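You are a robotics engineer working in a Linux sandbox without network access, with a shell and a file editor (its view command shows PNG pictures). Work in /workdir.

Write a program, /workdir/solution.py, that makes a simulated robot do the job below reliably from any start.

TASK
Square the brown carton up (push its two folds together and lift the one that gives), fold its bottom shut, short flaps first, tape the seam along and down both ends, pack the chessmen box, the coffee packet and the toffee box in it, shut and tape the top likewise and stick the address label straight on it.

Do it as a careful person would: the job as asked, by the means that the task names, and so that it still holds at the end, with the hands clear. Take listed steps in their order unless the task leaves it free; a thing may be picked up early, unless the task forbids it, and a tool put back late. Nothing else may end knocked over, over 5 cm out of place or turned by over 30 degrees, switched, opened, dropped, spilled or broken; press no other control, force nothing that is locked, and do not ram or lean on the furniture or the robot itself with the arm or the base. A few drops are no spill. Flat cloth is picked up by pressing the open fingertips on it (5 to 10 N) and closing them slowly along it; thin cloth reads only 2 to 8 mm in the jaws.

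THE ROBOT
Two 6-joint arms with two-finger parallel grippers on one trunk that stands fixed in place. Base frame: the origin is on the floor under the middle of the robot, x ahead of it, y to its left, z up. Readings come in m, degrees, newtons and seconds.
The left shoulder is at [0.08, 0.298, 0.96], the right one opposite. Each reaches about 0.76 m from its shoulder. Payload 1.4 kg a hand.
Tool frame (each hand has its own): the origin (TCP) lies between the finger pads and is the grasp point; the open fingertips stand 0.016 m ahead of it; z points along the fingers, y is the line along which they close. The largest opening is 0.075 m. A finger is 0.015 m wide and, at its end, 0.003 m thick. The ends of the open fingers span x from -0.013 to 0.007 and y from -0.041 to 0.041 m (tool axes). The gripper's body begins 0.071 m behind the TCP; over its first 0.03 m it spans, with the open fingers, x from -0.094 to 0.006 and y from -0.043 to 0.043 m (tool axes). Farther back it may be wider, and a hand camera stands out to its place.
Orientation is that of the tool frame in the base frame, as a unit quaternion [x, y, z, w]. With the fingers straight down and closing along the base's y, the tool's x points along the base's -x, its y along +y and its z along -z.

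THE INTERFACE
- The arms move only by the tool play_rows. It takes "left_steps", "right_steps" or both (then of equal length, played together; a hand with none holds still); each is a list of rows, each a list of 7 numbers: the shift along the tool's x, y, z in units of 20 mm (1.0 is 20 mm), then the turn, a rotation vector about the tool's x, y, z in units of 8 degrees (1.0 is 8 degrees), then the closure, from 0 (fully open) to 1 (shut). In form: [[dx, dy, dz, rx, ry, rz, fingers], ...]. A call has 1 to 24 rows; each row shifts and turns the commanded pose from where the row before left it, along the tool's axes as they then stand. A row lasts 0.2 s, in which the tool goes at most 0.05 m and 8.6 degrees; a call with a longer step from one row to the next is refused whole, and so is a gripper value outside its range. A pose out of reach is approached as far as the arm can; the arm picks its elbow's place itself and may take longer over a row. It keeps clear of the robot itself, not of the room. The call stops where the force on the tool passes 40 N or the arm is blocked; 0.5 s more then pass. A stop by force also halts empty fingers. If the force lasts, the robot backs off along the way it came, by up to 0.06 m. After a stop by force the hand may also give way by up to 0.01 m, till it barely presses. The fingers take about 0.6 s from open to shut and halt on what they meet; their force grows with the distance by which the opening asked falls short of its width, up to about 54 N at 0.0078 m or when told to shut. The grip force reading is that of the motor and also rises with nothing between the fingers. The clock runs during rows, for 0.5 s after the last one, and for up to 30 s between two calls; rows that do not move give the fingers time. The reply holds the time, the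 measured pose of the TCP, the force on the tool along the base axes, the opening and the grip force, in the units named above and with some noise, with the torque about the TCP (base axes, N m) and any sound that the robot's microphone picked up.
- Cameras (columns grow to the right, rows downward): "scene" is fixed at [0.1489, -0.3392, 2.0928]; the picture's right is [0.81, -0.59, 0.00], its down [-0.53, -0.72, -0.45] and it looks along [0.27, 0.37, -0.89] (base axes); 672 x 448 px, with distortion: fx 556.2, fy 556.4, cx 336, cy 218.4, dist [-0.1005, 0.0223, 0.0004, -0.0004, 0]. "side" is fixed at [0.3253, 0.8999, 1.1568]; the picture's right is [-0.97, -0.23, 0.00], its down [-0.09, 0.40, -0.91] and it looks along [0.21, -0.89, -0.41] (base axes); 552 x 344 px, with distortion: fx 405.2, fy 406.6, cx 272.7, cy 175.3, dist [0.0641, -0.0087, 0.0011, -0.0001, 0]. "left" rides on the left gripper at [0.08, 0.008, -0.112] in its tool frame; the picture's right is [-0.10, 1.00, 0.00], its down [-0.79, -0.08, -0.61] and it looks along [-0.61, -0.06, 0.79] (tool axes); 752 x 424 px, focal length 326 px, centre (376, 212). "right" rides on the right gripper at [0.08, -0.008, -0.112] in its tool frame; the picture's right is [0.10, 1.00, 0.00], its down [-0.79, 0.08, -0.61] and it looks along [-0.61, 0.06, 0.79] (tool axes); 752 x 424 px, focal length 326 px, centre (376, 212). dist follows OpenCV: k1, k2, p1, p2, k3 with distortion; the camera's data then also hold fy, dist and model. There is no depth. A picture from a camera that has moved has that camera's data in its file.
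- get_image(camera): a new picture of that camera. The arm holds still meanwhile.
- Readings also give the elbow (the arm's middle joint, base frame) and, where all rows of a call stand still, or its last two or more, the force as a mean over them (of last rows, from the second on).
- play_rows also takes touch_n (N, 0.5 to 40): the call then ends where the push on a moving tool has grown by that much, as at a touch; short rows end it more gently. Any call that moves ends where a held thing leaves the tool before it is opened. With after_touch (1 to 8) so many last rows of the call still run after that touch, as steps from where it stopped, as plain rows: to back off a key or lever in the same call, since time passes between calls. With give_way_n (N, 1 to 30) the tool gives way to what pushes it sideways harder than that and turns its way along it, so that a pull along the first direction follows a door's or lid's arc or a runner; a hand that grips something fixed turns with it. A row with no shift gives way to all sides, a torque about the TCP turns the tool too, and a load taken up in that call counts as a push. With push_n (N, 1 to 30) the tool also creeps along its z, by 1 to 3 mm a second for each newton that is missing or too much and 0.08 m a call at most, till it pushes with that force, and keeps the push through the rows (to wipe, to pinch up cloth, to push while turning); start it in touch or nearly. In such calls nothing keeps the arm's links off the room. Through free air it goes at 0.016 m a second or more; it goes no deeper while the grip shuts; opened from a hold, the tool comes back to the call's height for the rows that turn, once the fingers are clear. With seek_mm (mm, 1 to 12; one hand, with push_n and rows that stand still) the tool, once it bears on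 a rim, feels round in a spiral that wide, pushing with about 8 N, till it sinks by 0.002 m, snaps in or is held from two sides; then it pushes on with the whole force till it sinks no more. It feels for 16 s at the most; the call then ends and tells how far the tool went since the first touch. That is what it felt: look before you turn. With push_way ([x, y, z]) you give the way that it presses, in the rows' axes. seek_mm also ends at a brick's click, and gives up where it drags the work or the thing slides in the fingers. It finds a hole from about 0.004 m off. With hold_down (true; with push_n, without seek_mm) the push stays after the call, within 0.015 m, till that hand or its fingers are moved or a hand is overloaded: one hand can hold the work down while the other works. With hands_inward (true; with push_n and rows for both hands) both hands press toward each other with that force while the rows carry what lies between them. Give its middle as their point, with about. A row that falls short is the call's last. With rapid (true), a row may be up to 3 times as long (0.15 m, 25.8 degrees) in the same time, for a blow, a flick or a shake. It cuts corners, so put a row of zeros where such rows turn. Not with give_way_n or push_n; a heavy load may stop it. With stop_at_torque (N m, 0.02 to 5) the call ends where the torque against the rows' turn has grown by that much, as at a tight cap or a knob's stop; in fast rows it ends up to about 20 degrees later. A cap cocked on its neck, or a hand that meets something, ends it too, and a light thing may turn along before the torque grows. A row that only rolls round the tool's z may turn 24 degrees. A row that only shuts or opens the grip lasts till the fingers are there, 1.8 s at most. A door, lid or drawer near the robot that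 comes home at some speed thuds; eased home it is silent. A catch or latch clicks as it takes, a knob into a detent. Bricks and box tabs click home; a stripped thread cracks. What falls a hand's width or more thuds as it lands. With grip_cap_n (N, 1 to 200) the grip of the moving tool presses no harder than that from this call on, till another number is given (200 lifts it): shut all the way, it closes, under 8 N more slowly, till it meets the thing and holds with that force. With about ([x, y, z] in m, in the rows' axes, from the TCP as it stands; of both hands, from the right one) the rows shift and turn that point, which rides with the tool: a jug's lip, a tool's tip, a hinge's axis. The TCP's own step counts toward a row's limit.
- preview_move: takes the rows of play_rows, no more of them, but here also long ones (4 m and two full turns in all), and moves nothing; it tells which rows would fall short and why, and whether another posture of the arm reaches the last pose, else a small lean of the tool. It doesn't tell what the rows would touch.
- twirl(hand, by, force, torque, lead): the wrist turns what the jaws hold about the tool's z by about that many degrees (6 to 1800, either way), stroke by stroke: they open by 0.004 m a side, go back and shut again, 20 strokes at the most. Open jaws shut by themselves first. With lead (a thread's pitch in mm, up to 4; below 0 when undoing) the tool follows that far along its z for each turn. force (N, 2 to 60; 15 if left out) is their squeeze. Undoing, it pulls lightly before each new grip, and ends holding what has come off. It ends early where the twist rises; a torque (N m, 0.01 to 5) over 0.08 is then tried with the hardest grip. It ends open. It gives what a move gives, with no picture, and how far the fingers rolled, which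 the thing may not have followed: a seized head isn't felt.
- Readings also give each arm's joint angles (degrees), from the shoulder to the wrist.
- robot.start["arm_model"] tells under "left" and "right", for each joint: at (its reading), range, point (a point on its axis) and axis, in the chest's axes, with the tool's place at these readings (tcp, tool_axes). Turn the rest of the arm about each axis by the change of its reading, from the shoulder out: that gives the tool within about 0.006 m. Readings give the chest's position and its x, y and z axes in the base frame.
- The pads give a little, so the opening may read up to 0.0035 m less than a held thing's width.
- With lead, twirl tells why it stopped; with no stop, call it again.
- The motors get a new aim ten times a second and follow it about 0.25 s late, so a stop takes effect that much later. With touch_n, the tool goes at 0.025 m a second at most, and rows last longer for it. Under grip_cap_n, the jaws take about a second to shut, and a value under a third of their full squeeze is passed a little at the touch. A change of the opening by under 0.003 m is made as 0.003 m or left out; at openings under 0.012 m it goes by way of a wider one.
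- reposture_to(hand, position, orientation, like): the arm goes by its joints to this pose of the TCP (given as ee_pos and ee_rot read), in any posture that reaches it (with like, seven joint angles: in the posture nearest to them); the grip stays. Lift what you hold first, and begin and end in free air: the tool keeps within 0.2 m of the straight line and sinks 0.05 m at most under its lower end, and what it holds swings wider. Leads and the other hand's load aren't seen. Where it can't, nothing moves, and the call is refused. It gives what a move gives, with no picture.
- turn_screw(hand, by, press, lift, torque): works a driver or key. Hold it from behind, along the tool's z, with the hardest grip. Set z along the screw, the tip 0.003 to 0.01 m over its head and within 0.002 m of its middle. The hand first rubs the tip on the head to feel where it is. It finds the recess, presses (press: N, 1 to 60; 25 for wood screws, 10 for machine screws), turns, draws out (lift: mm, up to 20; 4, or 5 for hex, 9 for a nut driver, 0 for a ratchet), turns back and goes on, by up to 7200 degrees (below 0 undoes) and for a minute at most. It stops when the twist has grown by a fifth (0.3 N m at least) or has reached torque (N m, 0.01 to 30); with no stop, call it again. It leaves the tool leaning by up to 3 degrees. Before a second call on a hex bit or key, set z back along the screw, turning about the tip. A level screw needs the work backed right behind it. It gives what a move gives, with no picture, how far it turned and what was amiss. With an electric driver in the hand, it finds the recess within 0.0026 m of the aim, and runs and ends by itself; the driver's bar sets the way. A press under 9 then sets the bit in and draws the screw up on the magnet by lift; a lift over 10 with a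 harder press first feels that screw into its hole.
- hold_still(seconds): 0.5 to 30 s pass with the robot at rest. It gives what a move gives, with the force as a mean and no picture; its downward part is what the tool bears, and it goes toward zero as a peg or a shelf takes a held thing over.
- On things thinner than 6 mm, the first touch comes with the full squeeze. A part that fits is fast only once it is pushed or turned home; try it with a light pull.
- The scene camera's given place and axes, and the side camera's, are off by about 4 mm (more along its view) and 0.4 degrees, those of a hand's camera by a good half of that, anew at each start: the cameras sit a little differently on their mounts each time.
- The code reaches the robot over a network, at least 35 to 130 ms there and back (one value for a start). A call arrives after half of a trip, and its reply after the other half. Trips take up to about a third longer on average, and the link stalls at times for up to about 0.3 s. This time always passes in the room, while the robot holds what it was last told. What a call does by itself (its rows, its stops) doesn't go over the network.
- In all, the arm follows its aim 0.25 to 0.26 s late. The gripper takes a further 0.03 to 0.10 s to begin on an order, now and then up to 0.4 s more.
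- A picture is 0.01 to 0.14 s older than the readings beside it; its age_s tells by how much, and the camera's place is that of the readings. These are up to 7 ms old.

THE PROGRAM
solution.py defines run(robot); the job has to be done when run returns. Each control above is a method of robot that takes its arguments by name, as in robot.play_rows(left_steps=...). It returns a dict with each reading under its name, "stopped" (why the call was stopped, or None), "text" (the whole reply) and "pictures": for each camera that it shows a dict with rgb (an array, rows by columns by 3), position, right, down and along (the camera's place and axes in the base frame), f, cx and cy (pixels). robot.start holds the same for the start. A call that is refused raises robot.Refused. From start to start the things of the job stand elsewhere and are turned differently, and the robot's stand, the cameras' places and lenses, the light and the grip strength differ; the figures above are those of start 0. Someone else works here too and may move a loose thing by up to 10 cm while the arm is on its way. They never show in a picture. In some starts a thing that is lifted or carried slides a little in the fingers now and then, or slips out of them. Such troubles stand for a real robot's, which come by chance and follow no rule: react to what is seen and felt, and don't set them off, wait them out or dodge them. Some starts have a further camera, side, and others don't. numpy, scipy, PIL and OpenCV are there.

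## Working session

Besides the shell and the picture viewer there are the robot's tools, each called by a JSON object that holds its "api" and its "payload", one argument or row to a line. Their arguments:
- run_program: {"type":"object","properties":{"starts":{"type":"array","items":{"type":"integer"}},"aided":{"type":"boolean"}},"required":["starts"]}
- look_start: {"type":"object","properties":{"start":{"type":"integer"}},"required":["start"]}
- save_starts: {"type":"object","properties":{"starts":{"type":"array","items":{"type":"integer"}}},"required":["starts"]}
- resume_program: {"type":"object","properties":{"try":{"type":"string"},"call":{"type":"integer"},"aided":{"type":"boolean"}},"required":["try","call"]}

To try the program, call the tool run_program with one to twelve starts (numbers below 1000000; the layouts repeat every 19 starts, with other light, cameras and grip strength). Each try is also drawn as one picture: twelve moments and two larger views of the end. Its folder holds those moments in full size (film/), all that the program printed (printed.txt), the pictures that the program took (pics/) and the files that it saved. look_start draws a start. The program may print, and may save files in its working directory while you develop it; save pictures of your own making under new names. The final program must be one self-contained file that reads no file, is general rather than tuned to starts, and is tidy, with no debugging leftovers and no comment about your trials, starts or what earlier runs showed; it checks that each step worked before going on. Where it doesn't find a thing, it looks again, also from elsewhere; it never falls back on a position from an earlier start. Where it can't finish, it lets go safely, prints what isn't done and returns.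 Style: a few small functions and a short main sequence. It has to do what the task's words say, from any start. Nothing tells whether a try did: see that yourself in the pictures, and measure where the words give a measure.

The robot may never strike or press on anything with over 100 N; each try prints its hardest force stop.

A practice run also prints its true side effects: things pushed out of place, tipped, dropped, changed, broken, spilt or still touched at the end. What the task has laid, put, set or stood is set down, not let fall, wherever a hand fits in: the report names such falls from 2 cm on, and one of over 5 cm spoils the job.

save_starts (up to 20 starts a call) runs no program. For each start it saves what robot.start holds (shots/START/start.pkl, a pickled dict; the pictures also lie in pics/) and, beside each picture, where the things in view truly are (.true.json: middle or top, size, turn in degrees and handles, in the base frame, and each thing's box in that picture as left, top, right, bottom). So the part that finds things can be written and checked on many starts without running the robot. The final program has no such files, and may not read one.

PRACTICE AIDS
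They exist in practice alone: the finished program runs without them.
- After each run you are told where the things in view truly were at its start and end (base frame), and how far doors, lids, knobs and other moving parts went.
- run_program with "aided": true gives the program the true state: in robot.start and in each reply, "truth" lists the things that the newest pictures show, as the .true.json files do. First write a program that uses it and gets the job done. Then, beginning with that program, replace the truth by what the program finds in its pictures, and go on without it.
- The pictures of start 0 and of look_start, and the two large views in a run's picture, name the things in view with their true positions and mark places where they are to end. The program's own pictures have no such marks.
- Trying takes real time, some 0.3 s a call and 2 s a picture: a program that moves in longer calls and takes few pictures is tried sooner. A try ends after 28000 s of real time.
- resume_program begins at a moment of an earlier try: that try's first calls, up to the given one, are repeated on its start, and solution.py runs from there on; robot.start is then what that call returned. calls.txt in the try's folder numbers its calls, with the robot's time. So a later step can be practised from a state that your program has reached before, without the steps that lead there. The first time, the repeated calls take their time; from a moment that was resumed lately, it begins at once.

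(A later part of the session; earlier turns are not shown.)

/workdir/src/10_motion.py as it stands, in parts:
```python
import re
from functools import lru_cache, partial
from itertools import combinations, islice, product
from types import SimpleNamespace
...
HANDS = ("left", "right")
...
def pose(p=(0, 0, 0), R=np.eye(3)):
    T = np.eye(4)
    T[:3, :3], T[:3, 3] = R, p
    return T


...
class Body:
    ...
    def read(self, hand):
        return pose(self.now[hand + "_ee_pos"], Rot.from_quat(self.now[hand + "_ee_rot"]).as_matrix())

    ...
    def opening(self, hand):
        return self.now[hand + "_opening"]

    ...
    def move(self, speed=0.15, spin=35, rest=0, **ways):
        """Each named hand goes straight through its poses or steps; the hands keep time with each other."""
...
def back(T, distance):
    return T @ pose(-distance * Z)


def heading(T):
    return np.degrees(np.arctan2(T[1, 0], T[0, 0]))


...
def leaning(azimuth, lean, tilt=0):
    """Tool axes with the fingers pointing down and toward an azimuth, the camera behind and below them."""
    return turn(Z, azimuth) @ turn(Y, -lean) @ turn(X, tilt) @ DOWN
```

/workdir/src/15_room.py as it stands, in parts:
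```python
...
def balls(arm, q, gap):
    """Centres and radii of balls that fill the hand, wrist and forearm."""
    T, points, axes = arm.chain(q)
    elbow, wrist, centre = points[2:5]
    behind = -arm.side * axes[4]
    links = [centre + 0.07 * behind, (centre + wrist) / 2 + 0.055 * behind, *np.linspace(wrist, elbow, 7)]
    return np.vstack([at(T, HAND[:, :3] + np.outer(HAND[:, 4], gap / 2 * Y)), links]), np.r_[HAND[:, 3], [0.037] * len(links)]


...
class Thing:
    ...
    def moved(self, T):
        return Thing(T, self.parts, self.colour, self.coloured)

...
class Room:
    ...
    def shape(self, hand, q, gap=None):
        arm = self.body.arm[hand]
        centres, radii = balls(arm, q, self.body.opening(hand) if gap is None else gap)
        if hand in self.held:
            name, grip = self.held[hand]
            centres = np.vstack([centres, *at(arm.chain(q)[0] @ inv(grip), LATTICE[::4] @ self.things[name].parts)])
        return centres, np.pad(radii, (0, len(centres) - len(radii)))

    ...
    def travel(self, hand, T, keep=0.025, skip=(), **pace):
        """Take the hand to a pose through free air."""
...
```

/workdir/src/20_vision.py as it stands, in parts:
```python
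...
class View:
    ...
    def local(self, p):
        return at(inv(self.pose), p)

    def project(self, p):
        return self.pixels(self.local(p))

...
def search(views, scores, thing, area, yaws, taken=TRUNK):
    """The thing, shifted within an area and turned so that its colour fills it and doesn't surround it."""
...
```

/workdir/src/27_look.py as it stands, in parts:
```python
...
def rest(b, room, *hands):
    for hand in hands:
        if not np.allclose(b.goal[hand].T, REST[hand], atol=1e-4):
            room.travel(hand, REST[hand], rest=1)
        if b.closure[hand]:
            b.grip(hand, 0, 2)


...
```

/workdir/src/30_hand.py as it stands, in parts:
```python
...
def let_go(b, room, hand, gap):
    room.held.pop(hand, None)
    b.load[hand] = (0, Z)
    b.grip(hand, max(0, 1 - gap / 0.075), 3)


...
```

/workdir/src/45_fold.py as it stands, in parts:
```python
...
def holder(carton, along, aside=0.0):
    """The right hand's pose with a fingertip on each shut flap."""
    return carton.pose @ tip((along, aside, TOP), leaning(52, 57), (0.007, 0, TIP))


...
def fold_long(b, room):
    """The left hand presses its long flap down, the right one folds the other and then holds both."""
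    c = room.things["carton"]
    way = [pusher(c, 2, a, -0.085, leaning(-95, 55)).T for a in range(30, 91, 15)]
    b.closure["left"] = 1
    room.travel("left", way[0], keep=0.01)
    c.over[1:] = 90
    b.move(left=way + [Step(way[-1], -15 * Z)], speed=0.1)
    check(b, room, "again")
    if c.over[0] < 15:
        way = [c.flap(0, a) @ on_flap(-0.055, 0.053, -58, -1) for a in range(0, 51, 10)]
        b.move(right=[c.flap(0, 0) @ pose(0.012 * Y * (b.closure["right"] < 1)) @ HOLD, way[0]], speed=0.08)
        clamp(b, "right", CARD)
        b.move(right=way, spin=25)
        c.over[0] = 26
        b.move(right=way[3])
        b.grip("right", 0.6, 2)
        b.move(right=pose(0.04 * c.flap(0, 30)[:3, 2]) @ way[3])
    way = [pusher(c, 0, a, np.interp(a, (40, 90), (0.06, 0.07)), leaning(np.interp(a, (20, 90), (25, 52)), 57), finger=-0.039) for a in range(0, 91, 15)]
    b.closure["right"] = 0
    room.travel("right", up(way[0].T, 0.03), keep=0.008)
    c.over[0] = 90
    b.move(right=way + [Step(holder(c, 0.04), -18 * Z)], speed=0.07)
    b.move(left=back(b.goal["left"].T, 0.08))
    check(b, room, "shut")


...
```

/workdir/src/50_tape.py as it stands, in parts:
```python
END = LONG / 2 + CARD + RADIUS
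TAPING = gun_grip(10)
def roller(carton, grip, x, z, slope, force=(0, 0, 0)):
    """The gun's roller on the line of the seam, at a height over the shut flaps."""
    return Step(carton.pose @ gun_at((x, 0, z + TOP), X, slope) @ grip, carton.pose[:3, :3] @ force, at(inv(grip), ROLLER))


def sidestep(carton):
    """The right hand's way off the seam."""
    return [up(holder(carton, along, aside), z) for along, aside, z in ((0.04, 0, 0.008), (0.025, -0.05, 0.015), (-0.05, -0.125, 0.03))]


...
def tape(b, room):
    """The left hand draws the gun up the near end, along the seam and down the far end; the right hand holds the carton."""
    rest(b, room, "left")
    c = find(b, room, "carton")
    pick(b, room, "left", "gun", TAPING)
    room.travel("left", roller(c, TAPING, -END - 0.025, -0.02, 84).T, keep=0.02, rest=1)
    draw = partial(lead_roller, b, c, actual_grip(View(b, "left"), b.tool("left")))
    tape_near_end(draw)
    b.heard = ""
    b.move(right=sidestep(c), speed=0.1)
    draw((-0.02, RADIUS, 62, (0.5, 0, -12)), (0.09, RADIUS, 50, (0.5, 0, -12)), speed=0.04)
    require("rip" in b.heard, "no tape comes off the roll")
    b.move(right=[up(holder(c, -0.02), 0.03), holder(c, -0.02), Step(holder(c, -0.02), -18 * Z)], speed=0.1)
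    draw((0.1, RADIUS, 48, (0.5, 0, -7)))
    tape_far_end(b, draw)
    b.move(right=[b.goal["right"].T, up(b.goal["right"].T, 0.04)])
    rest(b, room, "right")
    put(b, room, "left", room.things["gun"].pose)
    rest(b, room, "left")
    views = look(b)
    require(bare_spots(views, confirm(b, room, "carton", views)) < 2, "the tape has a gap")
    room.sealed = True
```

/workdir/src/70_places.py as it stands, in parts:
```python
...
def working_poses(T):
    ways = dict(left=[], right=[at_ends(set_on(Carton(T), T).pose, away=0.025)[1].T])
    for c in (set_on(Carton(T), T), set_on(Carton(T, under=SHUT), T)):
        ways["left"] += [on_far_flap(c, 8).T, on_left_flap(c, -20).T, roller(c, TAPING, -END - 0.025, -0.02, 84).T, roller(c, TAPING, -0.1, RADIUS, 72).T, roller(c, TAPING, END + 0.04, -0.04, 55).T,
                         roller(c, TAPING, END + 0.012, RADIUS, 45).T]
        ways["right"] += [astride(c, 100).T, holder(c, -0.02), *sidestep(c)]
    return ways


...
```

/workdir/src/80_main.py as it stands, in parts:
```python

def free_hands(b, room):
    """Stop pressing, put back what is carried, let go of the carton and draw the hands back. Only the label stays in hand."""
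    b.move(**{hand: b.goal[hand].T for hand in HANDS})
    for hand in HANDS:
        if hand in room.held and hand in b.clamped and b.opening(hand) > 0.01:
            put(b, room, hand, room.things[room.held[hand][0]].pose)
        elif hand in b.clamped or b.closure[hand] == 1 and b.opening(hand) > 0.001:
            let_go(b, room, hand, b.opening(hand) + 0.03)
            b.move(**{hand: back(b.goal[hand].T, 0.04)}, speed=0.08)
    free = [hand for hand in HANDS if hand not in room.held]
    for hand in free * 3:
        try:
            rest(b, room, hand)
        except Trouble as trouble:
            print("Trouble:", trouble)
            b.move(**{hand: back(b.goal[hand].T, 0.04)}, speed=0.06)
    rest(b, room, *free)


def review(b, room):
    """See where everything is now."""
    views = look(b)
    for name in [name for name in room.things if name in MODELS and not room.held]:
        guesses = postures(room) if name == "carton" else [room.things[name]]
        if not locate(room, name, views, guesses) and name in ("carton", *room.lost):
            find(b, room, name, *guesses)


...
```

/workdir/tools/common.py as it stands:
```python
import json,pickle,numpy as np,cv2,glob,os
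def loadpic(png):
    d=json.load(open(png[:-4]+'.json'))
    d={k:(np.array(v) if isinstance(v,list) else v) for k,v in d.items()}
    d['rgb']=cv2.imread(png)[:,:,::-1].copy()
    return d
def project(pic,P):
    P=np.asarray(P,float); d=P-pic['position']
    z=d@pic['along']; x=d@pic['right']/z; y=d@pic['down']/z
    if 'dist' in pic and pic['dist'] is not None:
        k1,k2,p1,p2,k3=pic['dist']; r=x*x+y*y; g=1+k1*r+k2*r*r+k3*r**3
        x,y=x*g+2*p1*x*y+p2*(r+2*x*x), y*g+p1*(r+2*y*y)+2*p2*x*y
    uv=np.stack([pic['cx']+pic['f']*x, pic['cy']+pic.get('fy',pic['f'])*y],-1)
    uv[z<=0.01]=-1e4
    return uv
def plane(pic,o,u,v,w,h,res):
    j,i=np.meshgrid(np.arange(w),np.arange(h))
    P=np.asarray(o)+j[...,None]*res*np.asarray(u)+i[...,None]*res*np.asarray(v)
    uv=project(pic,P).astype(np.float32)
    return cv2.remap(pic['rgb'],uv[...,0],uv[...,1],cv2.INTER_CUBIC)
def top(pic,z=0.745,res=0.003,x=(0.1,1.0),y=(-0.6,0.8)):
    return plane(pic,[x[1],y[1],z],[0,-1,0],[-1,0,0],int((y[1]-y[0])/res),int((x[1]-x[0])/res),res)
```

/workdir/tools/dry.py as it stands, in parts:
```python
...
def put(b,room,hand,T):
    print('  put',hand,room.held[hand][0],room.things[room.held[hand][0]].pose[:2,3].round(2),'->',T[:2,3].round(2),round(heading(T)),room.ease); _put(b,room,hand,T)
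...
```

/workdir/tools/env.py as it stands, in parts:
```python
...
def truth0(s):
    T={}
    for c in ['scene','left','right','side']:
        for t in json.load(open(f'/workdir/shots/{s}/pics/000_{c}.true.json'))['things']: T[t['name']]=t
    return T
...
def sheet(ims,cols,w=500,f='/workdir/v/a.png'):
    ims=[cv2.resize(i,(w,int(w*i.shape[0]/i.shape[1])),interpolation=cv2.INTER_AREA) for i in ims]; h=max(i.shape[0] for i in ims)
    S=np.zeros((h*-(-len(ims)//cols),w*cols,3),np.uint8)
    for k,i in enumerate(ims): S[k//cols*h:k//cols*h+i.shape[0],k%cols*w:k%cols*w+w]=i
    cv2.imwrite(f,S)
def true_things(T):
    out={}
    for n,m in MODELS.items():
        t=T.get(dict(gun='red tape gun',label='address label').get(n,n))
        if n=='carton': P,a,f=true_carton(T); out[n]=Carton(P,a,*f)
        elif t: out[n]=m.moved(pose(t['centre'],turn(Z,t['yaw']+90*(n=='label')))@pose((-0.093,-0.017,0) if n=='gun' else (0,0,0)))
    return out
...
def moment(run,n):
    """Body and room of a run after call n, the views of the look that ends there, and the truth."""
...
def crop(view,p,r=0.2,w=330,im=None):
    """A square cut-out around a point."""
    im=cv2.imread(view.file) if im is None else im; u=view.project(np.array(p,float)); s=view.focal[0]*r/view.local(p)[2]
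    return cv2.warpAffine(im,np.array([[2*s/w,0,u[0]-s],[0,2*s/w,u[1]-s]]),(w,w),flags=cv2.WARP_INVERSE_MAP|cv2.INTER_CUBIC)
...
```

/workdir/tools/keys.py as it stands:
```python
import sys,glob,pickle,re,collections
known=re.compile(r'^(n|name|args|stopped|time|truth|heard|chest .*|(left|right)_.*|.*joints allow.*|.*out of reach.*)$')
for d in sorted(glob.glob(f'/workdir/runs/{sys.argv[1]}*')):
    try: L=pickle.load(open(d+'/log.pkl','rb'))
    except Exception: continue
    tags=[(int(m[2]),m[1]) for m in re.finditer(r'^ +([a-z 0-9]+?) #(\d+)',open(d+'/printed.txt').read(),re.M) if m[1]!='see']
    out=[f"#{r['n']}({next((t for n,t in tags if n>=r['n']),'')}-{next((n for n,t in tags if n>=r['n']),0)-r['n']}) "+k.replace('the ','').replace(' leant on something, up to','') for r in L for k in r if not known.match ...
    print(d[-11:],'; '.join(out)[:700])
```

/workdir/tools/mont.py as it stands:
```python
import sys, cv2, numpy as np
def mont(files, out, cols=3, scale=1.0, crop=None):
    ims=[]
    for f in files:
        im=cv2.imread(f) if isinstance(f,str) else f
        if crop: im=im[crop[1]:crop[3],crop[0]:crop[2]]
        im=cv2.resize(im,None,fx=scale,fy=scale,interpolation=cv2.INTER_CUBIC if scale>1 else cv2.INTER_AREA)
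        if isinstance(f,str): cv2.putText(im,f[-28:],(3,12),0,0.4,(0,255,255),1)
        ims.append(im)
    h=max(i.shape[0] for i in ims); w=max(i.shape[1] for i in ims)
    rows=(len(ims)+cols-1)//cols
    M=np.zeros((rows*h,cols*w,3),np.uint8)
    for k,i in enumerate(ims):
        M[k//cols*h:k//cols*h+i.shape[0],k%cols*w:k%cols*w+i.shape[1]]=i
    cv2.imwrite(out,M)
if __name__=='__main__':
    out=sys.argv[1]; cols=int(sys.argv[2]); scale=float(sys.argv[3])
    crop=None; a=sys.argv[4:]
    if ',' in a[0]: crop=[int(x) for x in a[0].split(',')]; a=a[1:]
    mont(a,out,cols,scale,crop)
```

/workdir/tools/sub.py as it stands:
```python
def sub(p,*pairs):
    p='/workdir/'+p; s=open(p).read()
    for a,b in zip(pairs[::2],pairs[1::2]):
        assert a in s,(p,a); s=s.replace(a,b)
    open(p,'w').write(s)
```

```bash
cd /workdir && cat > /tmp/e.py <<'E'
exec(open('/workdir/tools/sub.py').read())
sub('src/15_room.py',"""    behind = -arm.side * axes[4]
    links = [centre + 0.07 * behind, (centre + wrist) / 2 + 0.055 * behind, *np.linspace(wrist, elbow, 7)]""",
"""    behind, beam = -arm.side * axes[4], 0.88 * (elbow - wrist) + 0.22 * np.cross(axes[1], elbow - wrist)
    links = [centre + 0.07 * behind, (centre + wrist) / 2 + 0.055 * behind, *np.linspace(wrist, wrist + beam, 7), elbow]""")
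sub('src/45_fold.py',"leaning(52, 57), (0.007","leaning(60, 57), (0.007","(25, 52)), 57)","(25, 56)), 57)")
sub('src/50_tape.py',"""    room.travel("left", roller(c, TAPING, -END - 0.025, -0.02, 84).T, keep=0.02, rest=1)
""","""    room.travel("left", roller_approach(c)[0], keep=0.02)
    b.move(left=roller_approach(c), speed=0.1, rest=1)
""","def sidestep(carton):","""def roller_approach(carton):
    \"\"\"The left hand's way from over the carton to before its near end, well away from the right arm.\"\"\"
    way = (-0.09, 0.04, 0.055, 70), (-END - 0.025, 0.02, 0.03, 80), (-END - 0.025, 0, -0.02, 84)
    return [roller(carton.moved(carton.pose @ pose(y * Y)), TAPING, x, z, slope).T for x, y, z, slope in way]


def sidestep(carton):""")
sub('src/70_places.py',"roller(c, TAPING, -END - 0.025, -0.02, 84).T, roller(c, TAPING, -0.1,","*roller_approach(c), roller(c, TAPING, -0.1,")
s=open('src/80_main.py').read()
a=s.index('def free_hands'); z=s.index('def review')
s=s[:a]+'''def free_hand(b, room, hand):
    """Put back what is carried, let go of the carton and draw the hand back. Only the label stays in hand."""
    if hand in room.held and hand in b.clamped and b.opening(hand) > 0.01:
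        put(b, room, hand, room.things[room.held[hand][0]].pose)
    elif hand in b.clamped or b.closure[hand] == 1 and b.opening(hand) > 0.001:
        let_go(b, room, hand, b.opening(hand) + 0.03)
        b.move(**{hand: back(b.goal[hand].T, 0.04)}, speed=0.08)
    if hand not in room.held:
        rest(b, room, hand)


def free_hands(b, room):
    """Stop pressing and free both hands; one that is stopped backs off and lets the other go first."""
    with suppress(Trouble):
        b.move(**{hand: b.goal[hand].T for hand in HANDS})
    for hand in HANDS * 3:
        try:
            free_hand(b, room, hand)
        except Trouble as trouble:
            print("Trouble:", trouble)
            T = b.goal[hand].T
            with suppress(Trouble):
                b.move(**{hand: pose((0, 0.03 * b.arm[hand].side, 0.015)) @ T if "other arm" in str(trouble) else back(T, 0.035)}, speed=0.18)
    for hand in HANDS:
        free_hand(b, room, hand)


'''+s[z:]
open('src/80_main.py','w').write(s)
sub('src/10_motion.py',"import re\n","import re\nfrom contextlib import suppress\n")
E
python3 /tmp/e.py; cat tools/dryall.sh; (tools/dryall.sh 0,1,2,3,4,5 7,8,11,13,14,16 > /tmp/dry.txt 2>&1 &) ; for s in 71 83 89 80; do echo "### $s"; sed -n '/^== 12/,/^Traceback/p' runs/085_start$s/printed.txt | grep -v "^   at" | cut -c1-190 | head -24; done
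```

```text
#!/bin/bash
cd /workdir; python3 tools/dry.py ${1:-16,0,1,2,3,4} $3 > /tmp/a.txt 2>&1 & python3 tools/dry.py ${2:-5,7,8,11,13,14} $3 > /tmp/b.txt 2>&1; wait; cat /tmp/a.txt /tmp/b.txt | grep -v "put left gun \[\(.*\)\] -> \[\1\]" | grep -v "span\|low way 0\|bring right 0\|label off\|arms=[89](address\|arms=2[01]\|put left gun\|hangs\|rows\|^ *[0-9]* shut and tape .*s arms=1[5-9](tape:[0-9a-z:/]*) *$" | sed 's/chessmen box/chess/; s/coffee packet/coffee/; s/toffee box/toffee/; s/place //; s/ \+/ /g; s/0\././g; s/\[ /[/g; s/put right/R/; s/put left/L/' | tr '\n' ';' | sed 's/#### layout/\n##/g'; echo
### 71
== 12 stick the label on #678 t=1168 cpu=84
  see #683 carton met=0.87/1 [0.411 0.129 0.794] yaw=45.4 z=1.00 a=92 un=[90 90 90 90] ov=[90 90 90 90] err=[0 0 3] 0.5 a-1
push feeder left (1.0, 0.16)
 pushed #689 [0.411 0.129 0.792] yaw=44.8 z=1.00 a=93 un=[90 90 90 90] ov=[90 90 90 90] | l [-20  10   7] 6d F=[-13   5   6] o=0.0 
    inside
push feeder left (1.0, 0.16)
 pushed #702 [0.411 0.129 0.792] yaw=44.8 z=1.00 a=93 un=[90 90 90 90] ov=[90 90 90 90] | l [-16  11   6] 5d F=[-14   7   5] o=0.0 
    inside
  see #715 carton met=0.79/1 [0.411 0.128 0.794] yaw=44.7 z=1.00 a=93 un=[90 90 90 90] ov=[90 90 90 90] err=[-1 -2  3] -0.1 a0
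 dragged #716 [0.427 0.136 0.792] yaw=30.4 z=1.00 a=93 un=[90 90 90 90] ov=[90 90 90 90] | l [12 11 -5] 4d F=[-8  1  4] o=0.0 | r [-5  0 -6] 1d F=[-1 -6  7] o=0.0 
  see #721 carton met=0.79/5 [0.427 0.135 0.794] yaw=30.9 z=1.00 a=92 un=[90 90 90 90] ov=[90 90 90 90] err=[-1 -1  3] 0.4 a-0
  see #731 carton met=0.79/1 [0.426 0.134 0.794] yaw=29.8 z=1.00 a=92 un=[90 90 90 90] ov=[90 90 90 90] err=[-2 -2  3] -0.6 a-0
 dragged #732 [0.433 0.131 0.792] yaw=26.6 z=1.00 a=93 un=[90 90 90 90] ov=[90 90 90 90] | l [11 11 -5] 4d F=[-9  1  3] o=0.0 | r [ -1 -10  -8] 3d F=[-1  1 12] o=0.0 
  see #737 carton met=0.73/5 [0.431 0.13  0.794] yaw=27.0 z=1.00 a=91 un=[90 90 90 90] ov=[90 90 90 90] err=[-2 -1  3] 0.4 a-1
  see #747 carton met=0.77/1 [0.43  0.128 0.794] yaw=26.0 z=1.00 a=91 un=[90 90 90 90] ov=[90 90 90 90] err=[-3 -3  3] -0.6 a-2
 dragged #748 [0.438 0.133 0.792] yaw=21.4 z=1.00 a=93 un=[90 90 90 90] ov=[90 90 90 90] | l [ 9 16 -7] 4d F=[-5  1  3] o=0.0 | r [-7 -1 -6] 1d F=[-3 -6  6] o=0.0 
  see #753 carton met=0.77/5 [0.436 0.131 0.794] yaw=22.3 z=1.00 a=92 un=[90 90 90 90] ov=[90 90 90 90] err=[-2 -1  2] 0.9 a-1
  see #763 carton met=0.75/1 [0.436 0.131 0.794] yaw=21.3 z=1.00 a=92 un=[90 90 90 90] ov=[90 90 90 90] err=[-2 -2  2] -0.2 a-0
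 dragged #764 [0.438 0.133 0.792] yaw=21.5 z=1.00 a=93 un=[90 90 90 90] ov=[90 90 90 90] | l [20 13 -5] 6d F=[-9  0  3] o=0.0 | r [ 0 -8 -7] 2d F=[-6  0  7] o=0.0 
  see #769 carton met=0.83/5 [0.436 0.131 0.794] yaw=22.6 z=1.00 a=92 un=[90 90 90 90] ov=[90 90 90 90] err=[-2 -2  2] 1.2 a-1
Trouble: the carton doesn't slide
  see #778 carton met=0.89/1 [0.437 0.131 0.794] yaw=21.5 z=1.00 a=92 un=[90 90 90 90] ov=[90 90 90 90] err=[ 0 -2  2] 0.1 a-1
  see #784 carton met=0.73/1 [0.437 0.131 0.794] yaw=21.3 z=1.00 a=93 un=[90 90 90 90] ov=[90 90 90 90] err=[-1 -2  2] -0.1 a-0
 dragged #785 [0.439 0.132 0.792] yaw=20.9 z=1.00 a=93 un=[90 90 90 90] ov=[90 90 90 90] | l [20 13 -6] 5d F=[-7  0  3] o=0.0 | r [  0 -10  -7] 3d F=[-6  0  6] o=0.0 
### 83
== 12 stick the label on #683 t=1187 cpu=79
  see #688 carton met=0.97/1 [0.4   0.115 0.794] yaw=48.1 z=1.00 a=91 un=[90 90 90 90] ov=[90 90 90 90] err=[-1  4  3] 0.6 a-1
push feeder left (1.0, 0.16)
 pushed #694 [0.401 0.11  0.791] yaw=47.4 z=1.00 a=92 un=[90 90 90 90] ov=[90 96 90 90] | l [-18   9  -1] 5d F=[-14   4   6] o=0.0 
    inside
push feeder left (1.0, 0.16)
 pushed #707 [0.401 0.11  0.791] yaw=47.4 z=1.00 a=92 un=[90 90 90 90] ov=[90 96 90 90] | l [-16   8   1] 5d F=[-14   4   5] o=0.0 
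    inside
Trouble: there is no room to stick the label on
  see #719 carton met=0.95/1 [0.4   0.115 0.794] yaw=48.1 z=1.00 a=91 un=[90 90 90 90] ov=[90 90 90 90] err=[-1  5  3] 0.7 a-1
Trouble: there is no room to stick the label on
  see #724 carton met=0.96/1 [0.4   0.115 0.794] yaw=48.1 z=1.00 a=91 un=[90 90 90 90] ov=[90 90 90 90] err=[-1  5  3] 0.7 a-1
Trouble: there is no room to stick the label on
  see #729 carton met=0.96/1 [0.4   0.115 0.794] yaw=48.1 z=1.00 a=91 un=[90 90 90 90] ov=[90 90 90 90] err=[-1  5  3] 0.6 a-1
Trouble: there is no room to stick the label on
  see #734 carton met=0.96/1 [0.4   0.115 0.794] yaw=48.0 z=1.00 a=91 un=[90 90 90 90] ov=[90 90 90 90] err=[-1  5  3] 0.6 a-1
Trouble: there is no room to stick the label on
  see #739 carton met=0.96/1 [0.4   0.115 0.794] yaw=48.1 z=1.00 a=92 un=[90 90 90 90] ov=[90 90 90 90] err=[-1  5  3] 0.6 a-1
Trouble: there is no room to stick the label on
Not done: stick the label on; put the tape gun back
  see #744 carton met=0.95/1 [0.4   0.115 0.794] yaw=48.1 z=1.00 a=92 un=[90 90 90 90] ov=[90 90 90 90] err=[-1  5  3] 0.6 a-1
                                                                                                                                                                                              
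### 89
== 12 stick the label on #776 t=1272 cpu=94
  see #781 carton met=0.90/1 [0.422 0.157 0.794] yaw=46.5 z=1.00 a=92 un=[90 90 90 90] ov=[90 90 90 90] err=[-1 -1  3] 0.2 a-1
push feeder right (1.0, 0.3)
Trouble: right hand out of reach, approached as far as the arm can: row 8 (row 8: the arm would meet the robot's body; short by 0.004 m and 1.0 degrees)
  see #794 carton met=0.89/1 [0.422 0.158 0.794] yaw=46.9 z=1.00 a=92 un=[90 90 90 90] ov=[90 90 90 90] err=[-1  0  3] 0.6 a-1
push feeder right (1.0, 0.3)
Trouble: right hand out of reach, approached as far as the arm can: row 8 (row 8: the arm would meet the robot's body; short by 0.004 m and 1.0 degrees)
  see #807 carton met=0.88/1 [0.422 0.158 0.794] yaw=46.6 z=1.00 a=92 un=[90 90 90 90] ov=[90 90 90 90] err=[0 0 3] 0.3 a-1
push feeder right (1.0, 0.3)
Trouble: right hand out of reach, approached as far as the arm can: row 8 (row 8: the arm would meet the robot's body; short by 0.006 m and 1.0 degrees)
  see #820 carton met=0.86/1 [0.422 0.158 0.794] yaw=46.9 z=1.00 a=92 un=[90 90 90 90] ov=[90 90 90 90] err=[-1  0  3] 0.5 a-1
push feeder right (1.0, 0.3)
Trouble: right hand out of reach, approached as far as the arm can: row 8 (row 8: the arm would meet the robot's body; short by 0.005 m and 1.0 degrees)
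  see #833 carton met=0.91/1 [0.422 0.158 0.794] yaw=46.5 z=1.00 a=91 un=[90 90 90 90] ov=[90 90 90 90] err=[0 0 3] 0.2 a-1
push feeder right (1.0, 0.3)
Trouble: right hand out of reach, approached as far as the arm can: row 8 (row 8: the arm would meet the robot's body; short by 0.005 m and 1.0 degrees)
  see #846 carton met=0.87/1 [0.423 0.158 0.794] yaw=46.7 z=1.00 a=92 un=[90 90 90 90] ov=[90 90 90 90] err=[0 0 3] 0.3 a-1
push feeder right (1.0, 0.3)
Trouble: right hand out of reach, approached as far as the arm can: row 8 (row 8: the arm would meet the robot's body; short by 0.008 m and 1.0 degrees)
Not done: stick the label on; put the tape gun back
  see #859 carton met=0.87/1 [0.423 0.158 0.794] yaw=46.6 z=1.00 a=92 un=[90 90 90 90] ov=[90 90 90 90] err=[0 0 3] 0.3 a-1
                                                                                                                                                                                              
### 80
== 12 stick the label on #607 t=1019 cpu=64
  see #612 carton met=0.85/1 [0.4   0.117 0.794] yaw=46.1 z=1.00 a=91 un=[90 90 90 90] ov=[90 90 90 90] err=[-2 -2  3] -0.3 a-1
push feeder left (1.0, 0.16)
 pushed #618 [0.402 0.119 0.792] yaw=46.4 z=1.00 a=93 un=[90 90 90 90] ov=[90 92 90 90] | l [-17   7   3] 5d F=[-17   9   7] o=0.0 
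    inside
push feeder left (1.0, 0.16)
 pushed #631 [0.402 0.119 0.792] yaw=46.4 z=1.00 a=93 un=[90 90 90 90] ov=[90 92 90 90] | l [-18   8   2] 5d F=[-18   8   4] o=0.0 
    inside
  see #644 carton met=0.81/1 [0.4   0.118 0.794] yaw=46.0 z=1.00 a=93 un=[90 90 90 90] ov=[90 90 90 90] err=[-2 -1  3] -0.4 a1
 dragged #645 [0.461 0.136 0.792] yaw=31.5 z=1.00 a=93 un=[90 90 90 90] ov=[90 92 90 90] | l [13 11 -7] 4d F=[-8  1  4] o=0.0 | r [12 -1 -7] 3d F=[-6 -6  6] o=0.0 
  see #650 carton met=0.80/5 [0.46  0.135 0.794] yaw=31.6 z=1.00 a=92 un=[90 90 90 90] ov=[90 90 90 90] err=[-1 -1  3] 0.1 a-0
  see #660 carton met=0.71/1 [0.46  0.135 0.794] yaw=30.8 z=1.00 a=93 un=[90 90 90 90] ov=[90 90 90 90] err=[-1 -1  3] -0.7 a-0
 dragged #661 [0.458 0.133 0.792] yaw=26.3 z=1.00 a=93 un=[90 90 90 90] ov=[90 92 90 90] | l [15  5 -5] 4d F=[-8  2  2] o=0.0 | r [-2 -5 -8] 2d F=[10  3 11] o=0.0 
  see #666 carton met=0.73/5 [0.456 0.132 0.794] yaw=26.6 z=1.00 a=92 un=[90 90 90 90] ov=[90 90 90 90] err=[-2 -1  3] 0.3 a-1
  see #676 carton met=0.73/1 [0.456 0.131 0.794] yaw=25.9 z=1.00 a=92 un=[90 90 90 90] ov=[90 90 90 90] err=[-2 -2  3] -0.4 a-1
 dragged #677 [0.46  0.131 0.792] yaw=23.3 z=1.00 a=93 un=[90 90 90 90] ov=[90 92 90 90] | l [ 6  9 -6] 3d F=[-9  2  6] o=0.0 | r [-5 -5 -9] 3d F=[ 5 -1 10] o=0.0 
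  see #682 carton met=0.72/5 [0.457 0.129 0.794] yaw=23.4 z=1.00 a=91 un=[90 90 90 90] ov=[90 90 90 90] err=[-3 -1  2] 0.1 a-2
  see #692 carton met=0.71/2 [0.457 0.129 0.794] yaw=23.2 z=1.00 a=91 un=[90 90 90 90] ov=[90 90 90 90] err=[-3 -2  2] -0.1 a-1
 dragged #693 [0.458 0.132 0.792] yaw=20.5 z=1.00 a=93 un=[90 90 90 90] ov=[90 92 90 90] | l [ 22  18 -11] 7d F=[-4  2  0] o=0.0 | r [-7 -3 -7] 2d F=[ 7 -2  8] o=0.0 
  see #698 carton met=0.75/5 [0.456 0.13  0.794] yaw=20.8 z=1.00 a=91 un=[90 90 90 90] ov=[90 90 90 90] err=[-2 -2  2] 0.3 a-2
Trouble: the carton doesn't slide
  see #707 carton met=0.86/1 [0.457 0.13  0.794] yaw=20.3 z=1.00 a=92 un=[90 90 90 90] ov=[90 90 90 90] err=[-1 -2  2] -0.2 a-1
label left 80 [30. 20.] [40. -0.] 50.0
 under #715 [0.459 0.132 0.792] yaw=20.5 z=1.00 a=93 un=[90 90 90 90] ov=[90 92 90 90] | l [2 1 1] 0d F=[ 0  1 -2] o=32.3 | r [-1  1  1] 0d F=[-1  1  1] o=74.8 
```

```bash
cd /workdir && cat src/40_handle.py
```

```text
HOLD = on_flap(-0.03, 0.055, -52, -1)
TILT = 24


def low_way(room, carton, goal, hands):
    """Poses of the carton on a low way to the goal that clears the other things and along which the hands(pose) reach."""
    def clear(way):
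        return min(distances((LATTICE @ carton.moved(T).boxes()).reshape(-1, 3), others).min() for T in way[1:-1]) / 0.025

    others, options = np.concatenate([thing.solid() for name, thing in room.things.items() if name not in ("carton", "table")]), []
    for lift, x, y in product((0.025, 0.06, 0.095), (0, -0.03, 0.03), (0, 0.025, 0.05, -0.025)):
        way = [set_on(carton, pose(np.sin(np.pi * s) ** 0.5 * np.array([x, y, 0])) @ blend(carton.pose, goal, s), lift).pose for s in np.linspace(0, 1, 9)]
        options.append(({hand: [hands(T)[hand] for T in way] for hand in hands(goal)}, 4 * lift + 2 * np.hypot(x, y), way))
    way = room.choose(options, ("carton",), 0, clear, least=-9)
    print("   low way", next(k for k, o in enumerate(options) if o[2] is way), room.ease)  # dbg
    return way


def hold(b, room, hand="right", side=0, grip=HOLD):
    """Take the carton by an open flap."""
    b.closure[hand] = 0.4
    room.travel(hand, back(room.things["carton"].flap(side) @ grip, 0.06), keep=0.02, rest=1)
    T = confirm(b, room, "carton").flap(side) @ grip
    b.move(**{hand: [back(T, 0.05), T]}, speed=0.08)
    clamp(b, hand, CARD)
    check(b, room, "held")


def release(b, room, hand):
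    let_go(b, room, hand, 0.035)
    b.move(**{hand: back(b.goal[hand].T, 0.06)}, rest=1)
    return find(b, room, "carton")


def slide(b, room, goal, force):
    """Slide the carton to a pose by a fingertip of each hand on its upper face."""
    carton = room.things["carton"]
    top = np.r_[carton.pose[:2, 3], carton.boxes()[..., 2].max()]
    drag(b, room, "carton", goal, {hand: at(inv(carton.pose), top + y * Y) for hand, y in zip(HANDS, (0.075, -0.075))}, force)


def flap_grips(carton, goal):
    """Options for taking the carton all or part of the way to the goal by an open flap."""
    for share, hand, side, skew, facing in product((1, 0.5, 0.25), HANDS, np.flatnonzero(carton.over < 15), (52, 30, 10, -15), (-1, 1)):
        T, grip = blend(carton.pose, goal, share), on_flap(0.03 * facing * (1 - side % 2), 0.055, skew * facing, facing)
        poses = [back(c.flap(side) @ grip, d) for c in (carton, carton.moved(T)) for d in (0.06, 0)]
        yield {hand: poses}, 2 * (1 - share) + side % 2 / 3 + abs(skew - 45) / 200, (hand, side, grip, T)


def bring(b, room, place):
    """Slide the carton to a pose, by one of its flaps if a hand can take one."""
    for _ in range(4):
        carton = room.things["carton"] = room.things["carton"].renamed(place[:3, :3])
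        goal = set_on(carton, place).pose
        if effort(goal, carton.pose) < 0.065:
            return
        chosen = room.choose(flap_grips(carton, goal), ("carton",), 0.045)
        if not chosen:
            slide(b, room, goal, 5)
            continue
        hand, side, grip, T = chosen
        print("  bring", hand, side, carton, "->", T[:2, 3].round(3), room.ease)  # dbg
        rest(b, room, HANDS[hand == "left"])
        hold(b, room, hand, side, grip)
        room.things["carton"] = room.things["carton"].moved(T)
        end = room.things["carton"].flap(side) @ grip
        b.move(**{hand: pose(0.007 * unit((end - b.goal[hand].T)[:3, 3] * (1, 1, 0))) @ end}, speed=0.08)
        release(b, room, hand)
        rest(b, room, hand)


def scoop(lying):
    """The right hand's poses before and on the upper flap of the lying carton."""
    T = lying.flap(2, 0) @ pose(0.065 * Z) @ spun(X, TILT) @ pose(-0.065 * Z) @ HOLD
    return [back(T, 0.06), T]


def stand(b, room):
    """Lift the lying carton by its upper flap and stand it on its far end."""
    if room.things["carton"].stands():
        return
    room.things["carton"] = room.things["carton"].renamed(LYING)
    if not room.choose([({"right": scoop(room.things["carton"])}, 0, True)], ("carton",), 0.05, least=0.1):
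        bring(b, room, room.homes["carton"])
    b.closure["right"] = 0.35
    room.travel("right", scoop(room.things["carton"])[0], keep=0.015, rest=1)
    carton = confirm(b, room, "carton")
    edge = carton.flap(0, under=True) @ pose((0, -CARD, FLAP * (carton.under[0] < 45)))
    tipped = [edge @ spun(X, t) @ inv(edge) @ carton.pose for t in np.linspace(0, TILT, 4)]
    grip, goal = inv(carton.pose) @ carton.flap(2, 0) @ HOLD, set_on(carton, room.places["work"].pose @ spun(Z, 180))
    way = low_way(room, carton.moved(tipped[-1]), goal.pose, lambda T: {"right": T @ grip})
    b.move(right=scoop(carton), speed=0.06)
    b.grip("right", 0.8, 2)
    b.move(right=[tip(at(T @ grip, TIP * Z), b.goal["right"].T[:3, :3]) for T in tipped], speed=0.08)
    clamp(b, "right", CARD)
    room.things["carton"] = goal.renamed(room.places["work"].pose[:3, :3])
    b.move(right=[T @ grip for T in way], speed=0.1, spin=25)
    b.move(right=goal.pose @ grip, speed=0.04)
    check(b, room, "stood")
    release(b, room, "right")
    room.places.pop("flat", None)


def at_ends(T, force=0.0, away=0.0):
    """The left and the right fingertip on the end walls of a carton in this pose."""
    axle, end = np.array([0, 0.035, 0.008]), (LONG / 2 + CARD + 0.002 + away) * X
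    pivot = aim(Z, T[:3, 0]) @ turn(X, 40 * T[2, 2] - 15) @ leaning(0, 51) @ turn(Z, -35 * T[2, 2])
    return Step(T @ tip(axle + end, leaning(-90, 70, -26)), -force * T[:3, 0]), Step(tip(at(T, axle - end), pivot), force * T[:3, 0])


def lay(b, room):
    """Take the standing carton between both hands and roll it onto its side: the left one drives, the right one is the pivot."""
    if not room.things["carton"].stands():
        return
    bring(b, room, room.places["work"].pose)
    b.closure.update(left=1, right=1)
    for hand, step in zip(HANDS, at_ends(room.things["carton"].pose, away=0.025)):
        room.travel(hand, step.T, keep=0.02, rest=1)
    carton = confirm(b, room, "carton")
    goal = set_on(carton, room.places["lying"].pose @ spun(X, 90))
    way = low_way(room, carton, goal.pose, lambda T: {hand: step.T for hand, step in zip(HANDS, at_ends(T))})
    b.pair([at_ends(carton.pose, away=0.02), at_ends(carton.pose), at_ends(carton.pose, 10)], speed=0.04)
    check(b, room, "squeezed")
    room.things["carton"] = goal.renamed(LYING)
    room.homes["carton"] = room.things["carton"].pose
    b.pair([at_ends(T, 10) for T in way], speed=0.1, spin=30)
    check(b, room, "turned")
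    b.pair([at_ends(goal.pose, 10), at_ends(goal.pose), at_ends(goal.pose, away=0.025)], speed=0.04)
    rest(b, room, "left")
    find(b, room, "carton")
```

```bash
cd /workdir && cat > /tmp/a.py <<'E'
exec(open('/workdir/tools/env.py').read())
for s in range(19):
    T=truth0(s); L=true_things(T)['label']; f=T['label feeder']
    print(s,L.pose[:2,3].round(3),round((heading(L.pose)+90)%180-90),'L' if s in (4,5,7,9,13,14,17) else '',end=' | ')
print(f)
ims=[]
for run,n in (('085_start71',688),('085_start71',701),('085_start80',714),('085_start66',0)):
    if not n:
        n=int(re.search(r'under #(\d+)',open(f'runs/{run}/printed.txt').read())[1])-1
    b,room,V,T=moment(run,n)
    print(run,n,room.things['label'].pose[:2,3].round(3),round(heading(room.things['label'].pose)),T['label feeder']['centre'],T['label feeder']['yaw'])
    for v in V:
        p=np.array(T['label feeder']['centre']); u=v.project(p)
        if v.camera in('left','right','side') and 0<u[0]<v.rgb.shape[1] and 0<u[1]<v.rgb.shape[0] and 0<v.local(p)[2]<0.6: ims.append(crop(v,p,0.12,400))
sheet(ims[:6],3,400)
E
python3 /tmp/a.py
```

```text
0 [ 0.438 -0.089] 6  | Traceback (most recent call last):
  File "/tmp/a.py", line 3, in <module>
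    T=truth0(s); L=true_things(T)['label']; f=T['label feeder']
                                              ~^^^^^^^^^^^^^^^^
KeyError: 'label feeder'
```

View /workdir/v/a.png

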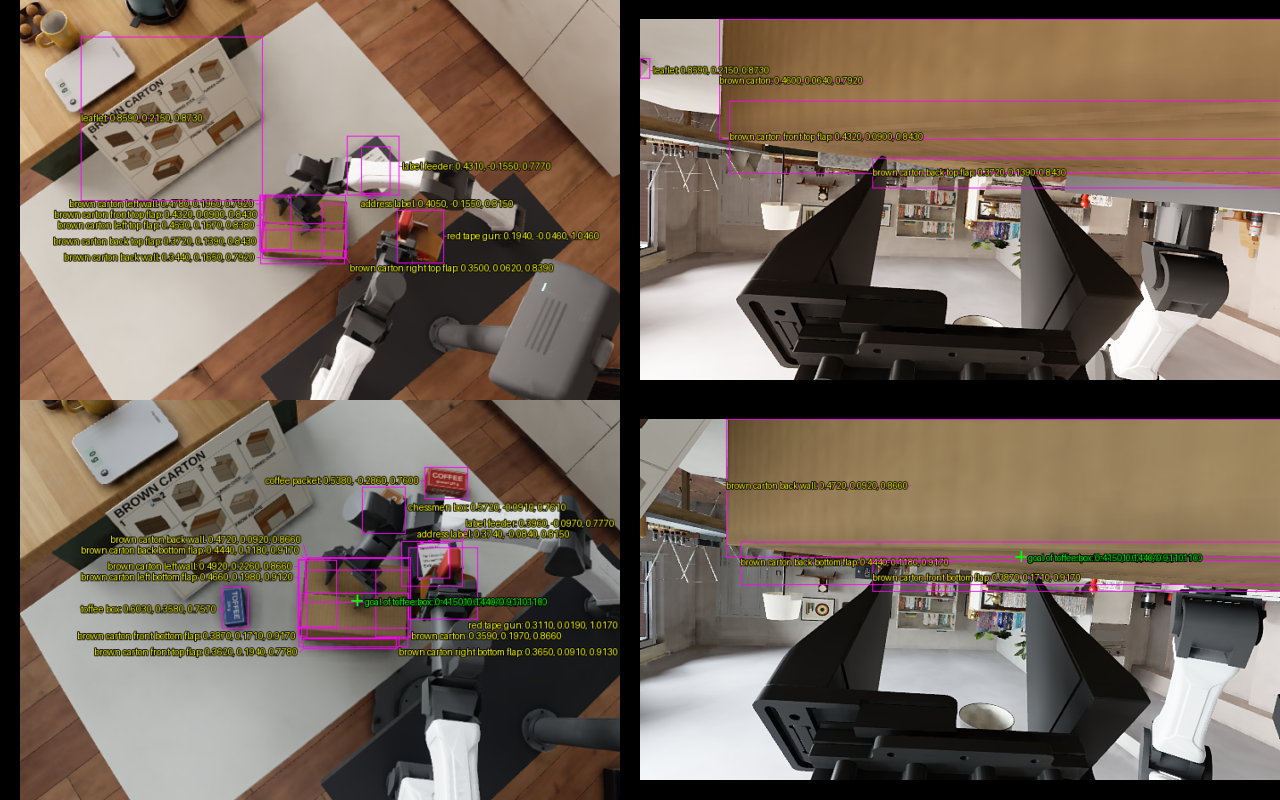

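```bash
cd /workdir && cat > /tmp/a.py <<'E'
exec(open('/workdir/tools/env.py').read())
for s in range(19):
    T=truth0(s); L=true_things(T).get('label')
    if L: print(s,L.pose[:2,3].round(3),round((heading(L.pose)+90)%180-90),'L' if s in (4,5,7,9,13,14,17) else '',end=' | ')
ims=[]
for run,n in (('085_start71',688),('085_start71',701),('085_start80',617),('085_start66',0),('085_start80',0),('085_start71',0)):
    if not n:
        n=int(re.search(r'under #(\d+)',open(f'runs/{run}/printed.txt').read())[1])-1
    b,room,V,T=moment(run,n)
    print(run,n,room.things['label'].pose[:2,3].round(3),round(heading(room.things['label'].pose)),T['label feeder']['centre'],T['label feeder']['yaw'],len(V))
    for v in V:
        p=np.array(T['label feeder']['centre']); u=v.project(p)
        if v.camera in('left','right','side') and 0<u[0]<v.rgb.shape[1] and 0<u[1]<v.rgb.shape[0] and 0<v.local(p)[2]<0.6: ims.append(crop(v,p,0.12,400))
print(T['label feeder'],len(ims))
sheet(ims[:9],3,330)
E
python3 /tmp/a.py; cat /tmp/dry.txt | cut -c1-700
```

```text
0 [ 0.438 -0.089] 6  | 1 [ 0.371 -0.307] 8  | 2 [ 0.309 -0.162] -2  | 3 [ 0.356 -0.275] 2  | 4 [ 0.255 -0.205] 0 L | 5 [ 0.313 -0.091] -8 L | 6 [ 0.355 -0.155] 0  | 7 [ 0.257 -0.204] 5 L | 8 [ 0.444 -0.13 ] 8  | 9 [ 0.305 -0.255] 0 L | 10 [ 0.446 -0.039] 3  | 11 [ 0.455 -0.155] 0  | 12 [ 0.405 -0.155] 0  | 13 [ 0.256 -0.09 ] 11 L | 14 [ 0.23  -0.177] -4 L | 15 [ 0.431 -0.261] -5  | 16 [ 0.355 -0.255] 0  | 17 [ 0.374 -0.084] -31 L | 18 [ 0.387 -0.135] 32  | 085_start71 688 [ 0.228 -0.176] -4 [0.256, -0.178, 0.777] -94.0 4
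085_start71 701 [ 0.234 -0.174] -8 [0.262, -0.177, 0.777] -98.0 4
085_start80 617 [ 0.253 -0.204] 0 [0.281, -0.205, 0.777] -90.0 4
085_start66 689 [ 0.31  -0.252] 1 [0.331, -0.255, 0.777] -90.0 4
085_start80 714 [ 0.263 -0.196] -7 [0.291, -0.202, 0.777] -97.0 4
085_start71 833 [ 0.24  -0.171] -12 [0.267, -0.176, 0.777] -102.0 4
{'name': 'label feeder', 'centre': [0.267, -0.176, 0.777], 'size': [0.12, 0.118, 0.075], 'yaw': -102.0, 'tilt': 0, 'foot_top_z': [0.74, 0.815]} 9

## 0;work [.39 .12] 48 (.87, .06);lying [.42 .14] 109 (1.0, .24);packing [.37 .25] 48 (.91, .0);flat [.42 .26] -2 .2 False (.8, .71); drag left right carton [.47 .23] -106 -> [.4 .26] -84; low way 1 (1.0, .15); low way 1 (1.0, .15); L chess [.65 -.04] -> [.5 .1] 40 (.92, .72); R coffee [.63 -.2 ] -> [.44 .06] 0 (.32, .63); 9 pack the coffe 2s room=5(r shift:41/pick:52) ; L toffee [.68 .18] -> [.54 .16] 40 (.44, .23);label right 50 [3. -.] [4. -.] -9.0; sight (.98, -.4); 12 stick the labe 2s room=-33(r address:174/take_label:110) ;
## 1;work [.4 .11] 48 (.98, .09);lying [.45 .09] 115 (1.0, .16);packing [.38 .24] 48 (.93, .0);flat [.42 .12] -10 .08 False (1.0, .5); R chess [.38 -.14] -> [.32 -.16] 150 (1.0, .12); L toffee [.54 .02] -> [.56 .36] -90 (.58, .29); drag left right carton [.37 .11] -102 -> [.4 .12] -84; 2 lay the carton 17s ; R chess [.32 -.16] -> [.32 -.06] 160 (1.0, .1); R coffee [.6 -.16] -> [.44 -.06] 20 (.8, .3);label right 50 [38. -.] [4. -.] -9.0; sight (1.0, -.4); 12 stick the labe 1s room=-33(r address:174/take_label:110) ;
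## 2;work [.39 .11] 48 (.94, .1);lying [.44 .1 ] 115 (1.0, .17);packing [.37 .24] 48 (1.0, .0);flat [.44 .12] -2 .08 False (1.0, .52); drag left right carton [.4 .12] -109 -> [.44 .12] -92; R chess [.55 -.16] -> [.46 -.02] -120 (1.0, .13); R coffee [.62 -.36] -> [.38 -.02] 0 (.85, .33); L toffee [.6 .11] -> [.54 .12] 80 (.44, .38);label right 60 [38. -3.] [4. -.] -9.0; sight (1.0, -.4); 12 stick the labe 1s room=-37(r address:174/take_label:110) ;
## 3;work [.4 .09] 44 (1.0, .22);lying [.44 .07] 115 (.96, .11);packing [.38 .22] 44 (.6, .0);flat [.44 .12] -2 .08 False (1.0, .49); R chess [.48 -.12] -> [.56 -.36] 0 (1.0, .21); drag left right carton [.44 .16] -87 -> [.44 .12] -92; R chess [.56 -.36] -> [.44 -.06] 20 (1.0, .27); R coffee [.54 -.25] -> [.44 -.06] 20 (1.0, .21);label right 50 [38. -.] [4. -.] -9.0; sight (1.0, -.3); 12 stick the labe 1s room=-33(r address:174/take_label:110) ;
## 4;work [.4 .09] 44 (1.0, .22);lying [.46 .08] 109 (1.0, .16);packing [.38 .22] 44 (.83, .0);flat [.44 .12] -2 .08 False (1.0, .56); R chess [.47 -.14] -> [.32 -.36] 0 (.97, .16); R toffee [.56 -.04] -> [.56 -.16] -90 (.39, .21); drag left right carton [.33 .17] -90 -> [.44 .12] -92; 2 lay the carton 11s ; R chess [.32 -.36] -> [.32 -.06] 0 (1.0, .18); R coffee [.45 -.25] -> [.42 -.06] -120 (1.0, .15); R toffee [.56 -.16] -> [.48 -.04] -100 (.55, .15);push feeder left (1.0, .16); drag left right carton [.4 .09] 44 -> [.4 .1] 10;label left 60 [3. 2.] [48. -.] 9.0; sight (1.0, -.5); 12 stick the labe 2s arms=18(ready_label:86/push_feeder:73) room=-37(l address:174/take_label:110) ;
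## 5;work [.4 .13] 44 (.63, .04);lying [.43 .16] 109 (1.0, .28);packing [.38 .26] 44 (.93, .0);flat [.4 .22] 6 .16 False (.93, .71); R toffee [.53 -. ] -> [.52 -.24] 30 (.57, .6); drag left right carton [.3 .22] -113 -> [.4 .22] -84; 2 lay the carton 15s ; R chess [.56 -.13] -> [.42 .04] 160 (1.0, .19); R coffee [.32 -.34] -> [.34 .04] 0 (1.0, .24); R toffee [.52 -.24] -> [.38 .04] 20 (.66, .2); drag left right carton [.4 .13] 44 -> [.42 .13] 10;label left 50 [3. 2.] [48. -.] 8.0; sight (1.0, -.5); 12 stick the labe 3s room=-37(l address:174/take_label:110) ;
## 7;work [.4 .11] 48 (.96, .09);lying [.44 .09] 115 (.96, .11);packing [.38 .24] 48 (.62, .0);flat [.42 .14] 6 .08 False (1.0, .58); R toffee [.47 -.13] -> [.48 -.16] 0 (.82, .04); drag left right carton [.37 .11] -43 -> [.42 .14] -84; 2 lay the carton 9s ; R chess [.51 -.3 ] -> [.44 -.06] 20 (1.0, .19); R coffee [.6 -.11] -> [.46 -.04] 20 (.8, .23); R toffee [.48 -.16] -> [.36 -.04] 0 (.82, .1);push feeder left (1.0, .16); drag left right carton [.4 .11] 48 -> [.4 .1] 10;label left 60 [3. 2.] [48. -.] 9.0; sight (1.0, -.5); 12 stick the labe 2s arms=19(ready_label:86/push_feeder:73) room=-37(l address:174/take_label:110) ;
## 8;work [.4 .11] 48 (.97, .09);lying [.46 .11] 109 (1.0, .18);packing [.38 .24] 48 (1.0, .0);flat [.4 .22] -2 .12 False (.99, .66); drag left right carton [.52 .16] -107 -> [.4 .22] -92; R chess [.69 -.23] -> [.52 .1 ] 60 (.47, .68); R coffee [.53 -.28] -> [.42 .02] 0 (1.0, .23); drag left toffee [.67 .07] -85 -> [.61 .09] -85; L toffee [.61 .09] -> [.54 .08] -100 (.47, .18);label right 50 [3. -.] [4. -.] -9.0; sight (1.0, -.4); 12 stick the labe 4s room=-33(r address:174/take_label:110) ;
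## 11; 1 plan the work 3s !! there is no work @ plan_places:36/reserve:8/require:23;
## 13;work [.4 .14] 48 (.59, .05);lying [.44 .12] 115 (1.0, .11);packing [.38 .27] 48 (.85, .0);flat [.42 .18] -2 .08 False (1.0, .5); R chess [.44 -. ] -> [.36 -.28] 180 (.91, .52); drag left right carton [.44 .21] -100 -> [.4 .2] -84; 2 lay the carton 10s ; R chess [.36 -.28] -> [.42 . ] -160 (1.0, .2); R coffee [.56 -.13] -> [.46 -.02] 40 (1.0, .16); R toffee [.44 -.17] -> [.42 -.06] 60 (.79, .09);push feeder right (1.0, .3); drag left right carton [.4 .14] 48 -> [.46 .13] 20;label left 80 [3. 2.] [4. -.] 6.0; sight (1.0, -.5); 12 stick the labe 4s room=-37(l address:174/take_label:110) ;
## 14;work [.4 .12] 48 (.92, .04);lying [.44 .1 ] 115 (.99, .11);packing [.38 .25] 48 (.63, .0);flat [.42 .12] -2 .08 False (1.0, .54); R chess [.47 -.15] -> [.48 -.16] 30 (1.0, .08); R toffee [.51 .02] -> [.6 -.24] 0 (.48, .24); drag left right carton [.34 .12] -104 -> [.42 .14] -92; 2 lay the carton 18s ; R chess [.48 -.16] -> [.42 -.06] 20 (1.0, .08); R coffee [.48 -.32] -> [.4 -.06] 40 (1.0, .17); R toffee [.6 -.24] -> [.38 -.02] 0 (.55, .24);push feeder right (1.0, .16); drag left right carton [.4 .12] 48 -> [.42 .13] 20;label left 60 [38. 2.] [48. -.] 7.0; sight (1.0, -.5); 12 stick the labe 3s room=-36(l address:174/take_label:110) ;
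## 16;work [.4 .11] 48 (1.0, .09);lying [.44 .09] 115 (1.0, .11);packing [.38 .24] 48 (.81, .0);flat [.4221 .1128] 0 .08 True (.97, .0); R toffee [.6 .01] -> [.64 -.2 ] 60 (.49, .23); 2 lay the carton 9s ; R chess [.53 -.23] -> [.42 -.06] 60 (1.0, .16); R coffee [.65 -.32] -> [.44 -.06] 20 (.92, .32); R toffee [.64 -.2 ] -> [.46 -.02] 60 (.41, .25);label right 50 [38. -.] [4. -.] -9.0; sight (.98, -.4); 12 stick the labe 1s room=-33(r address:174/take_label:110) ;
```

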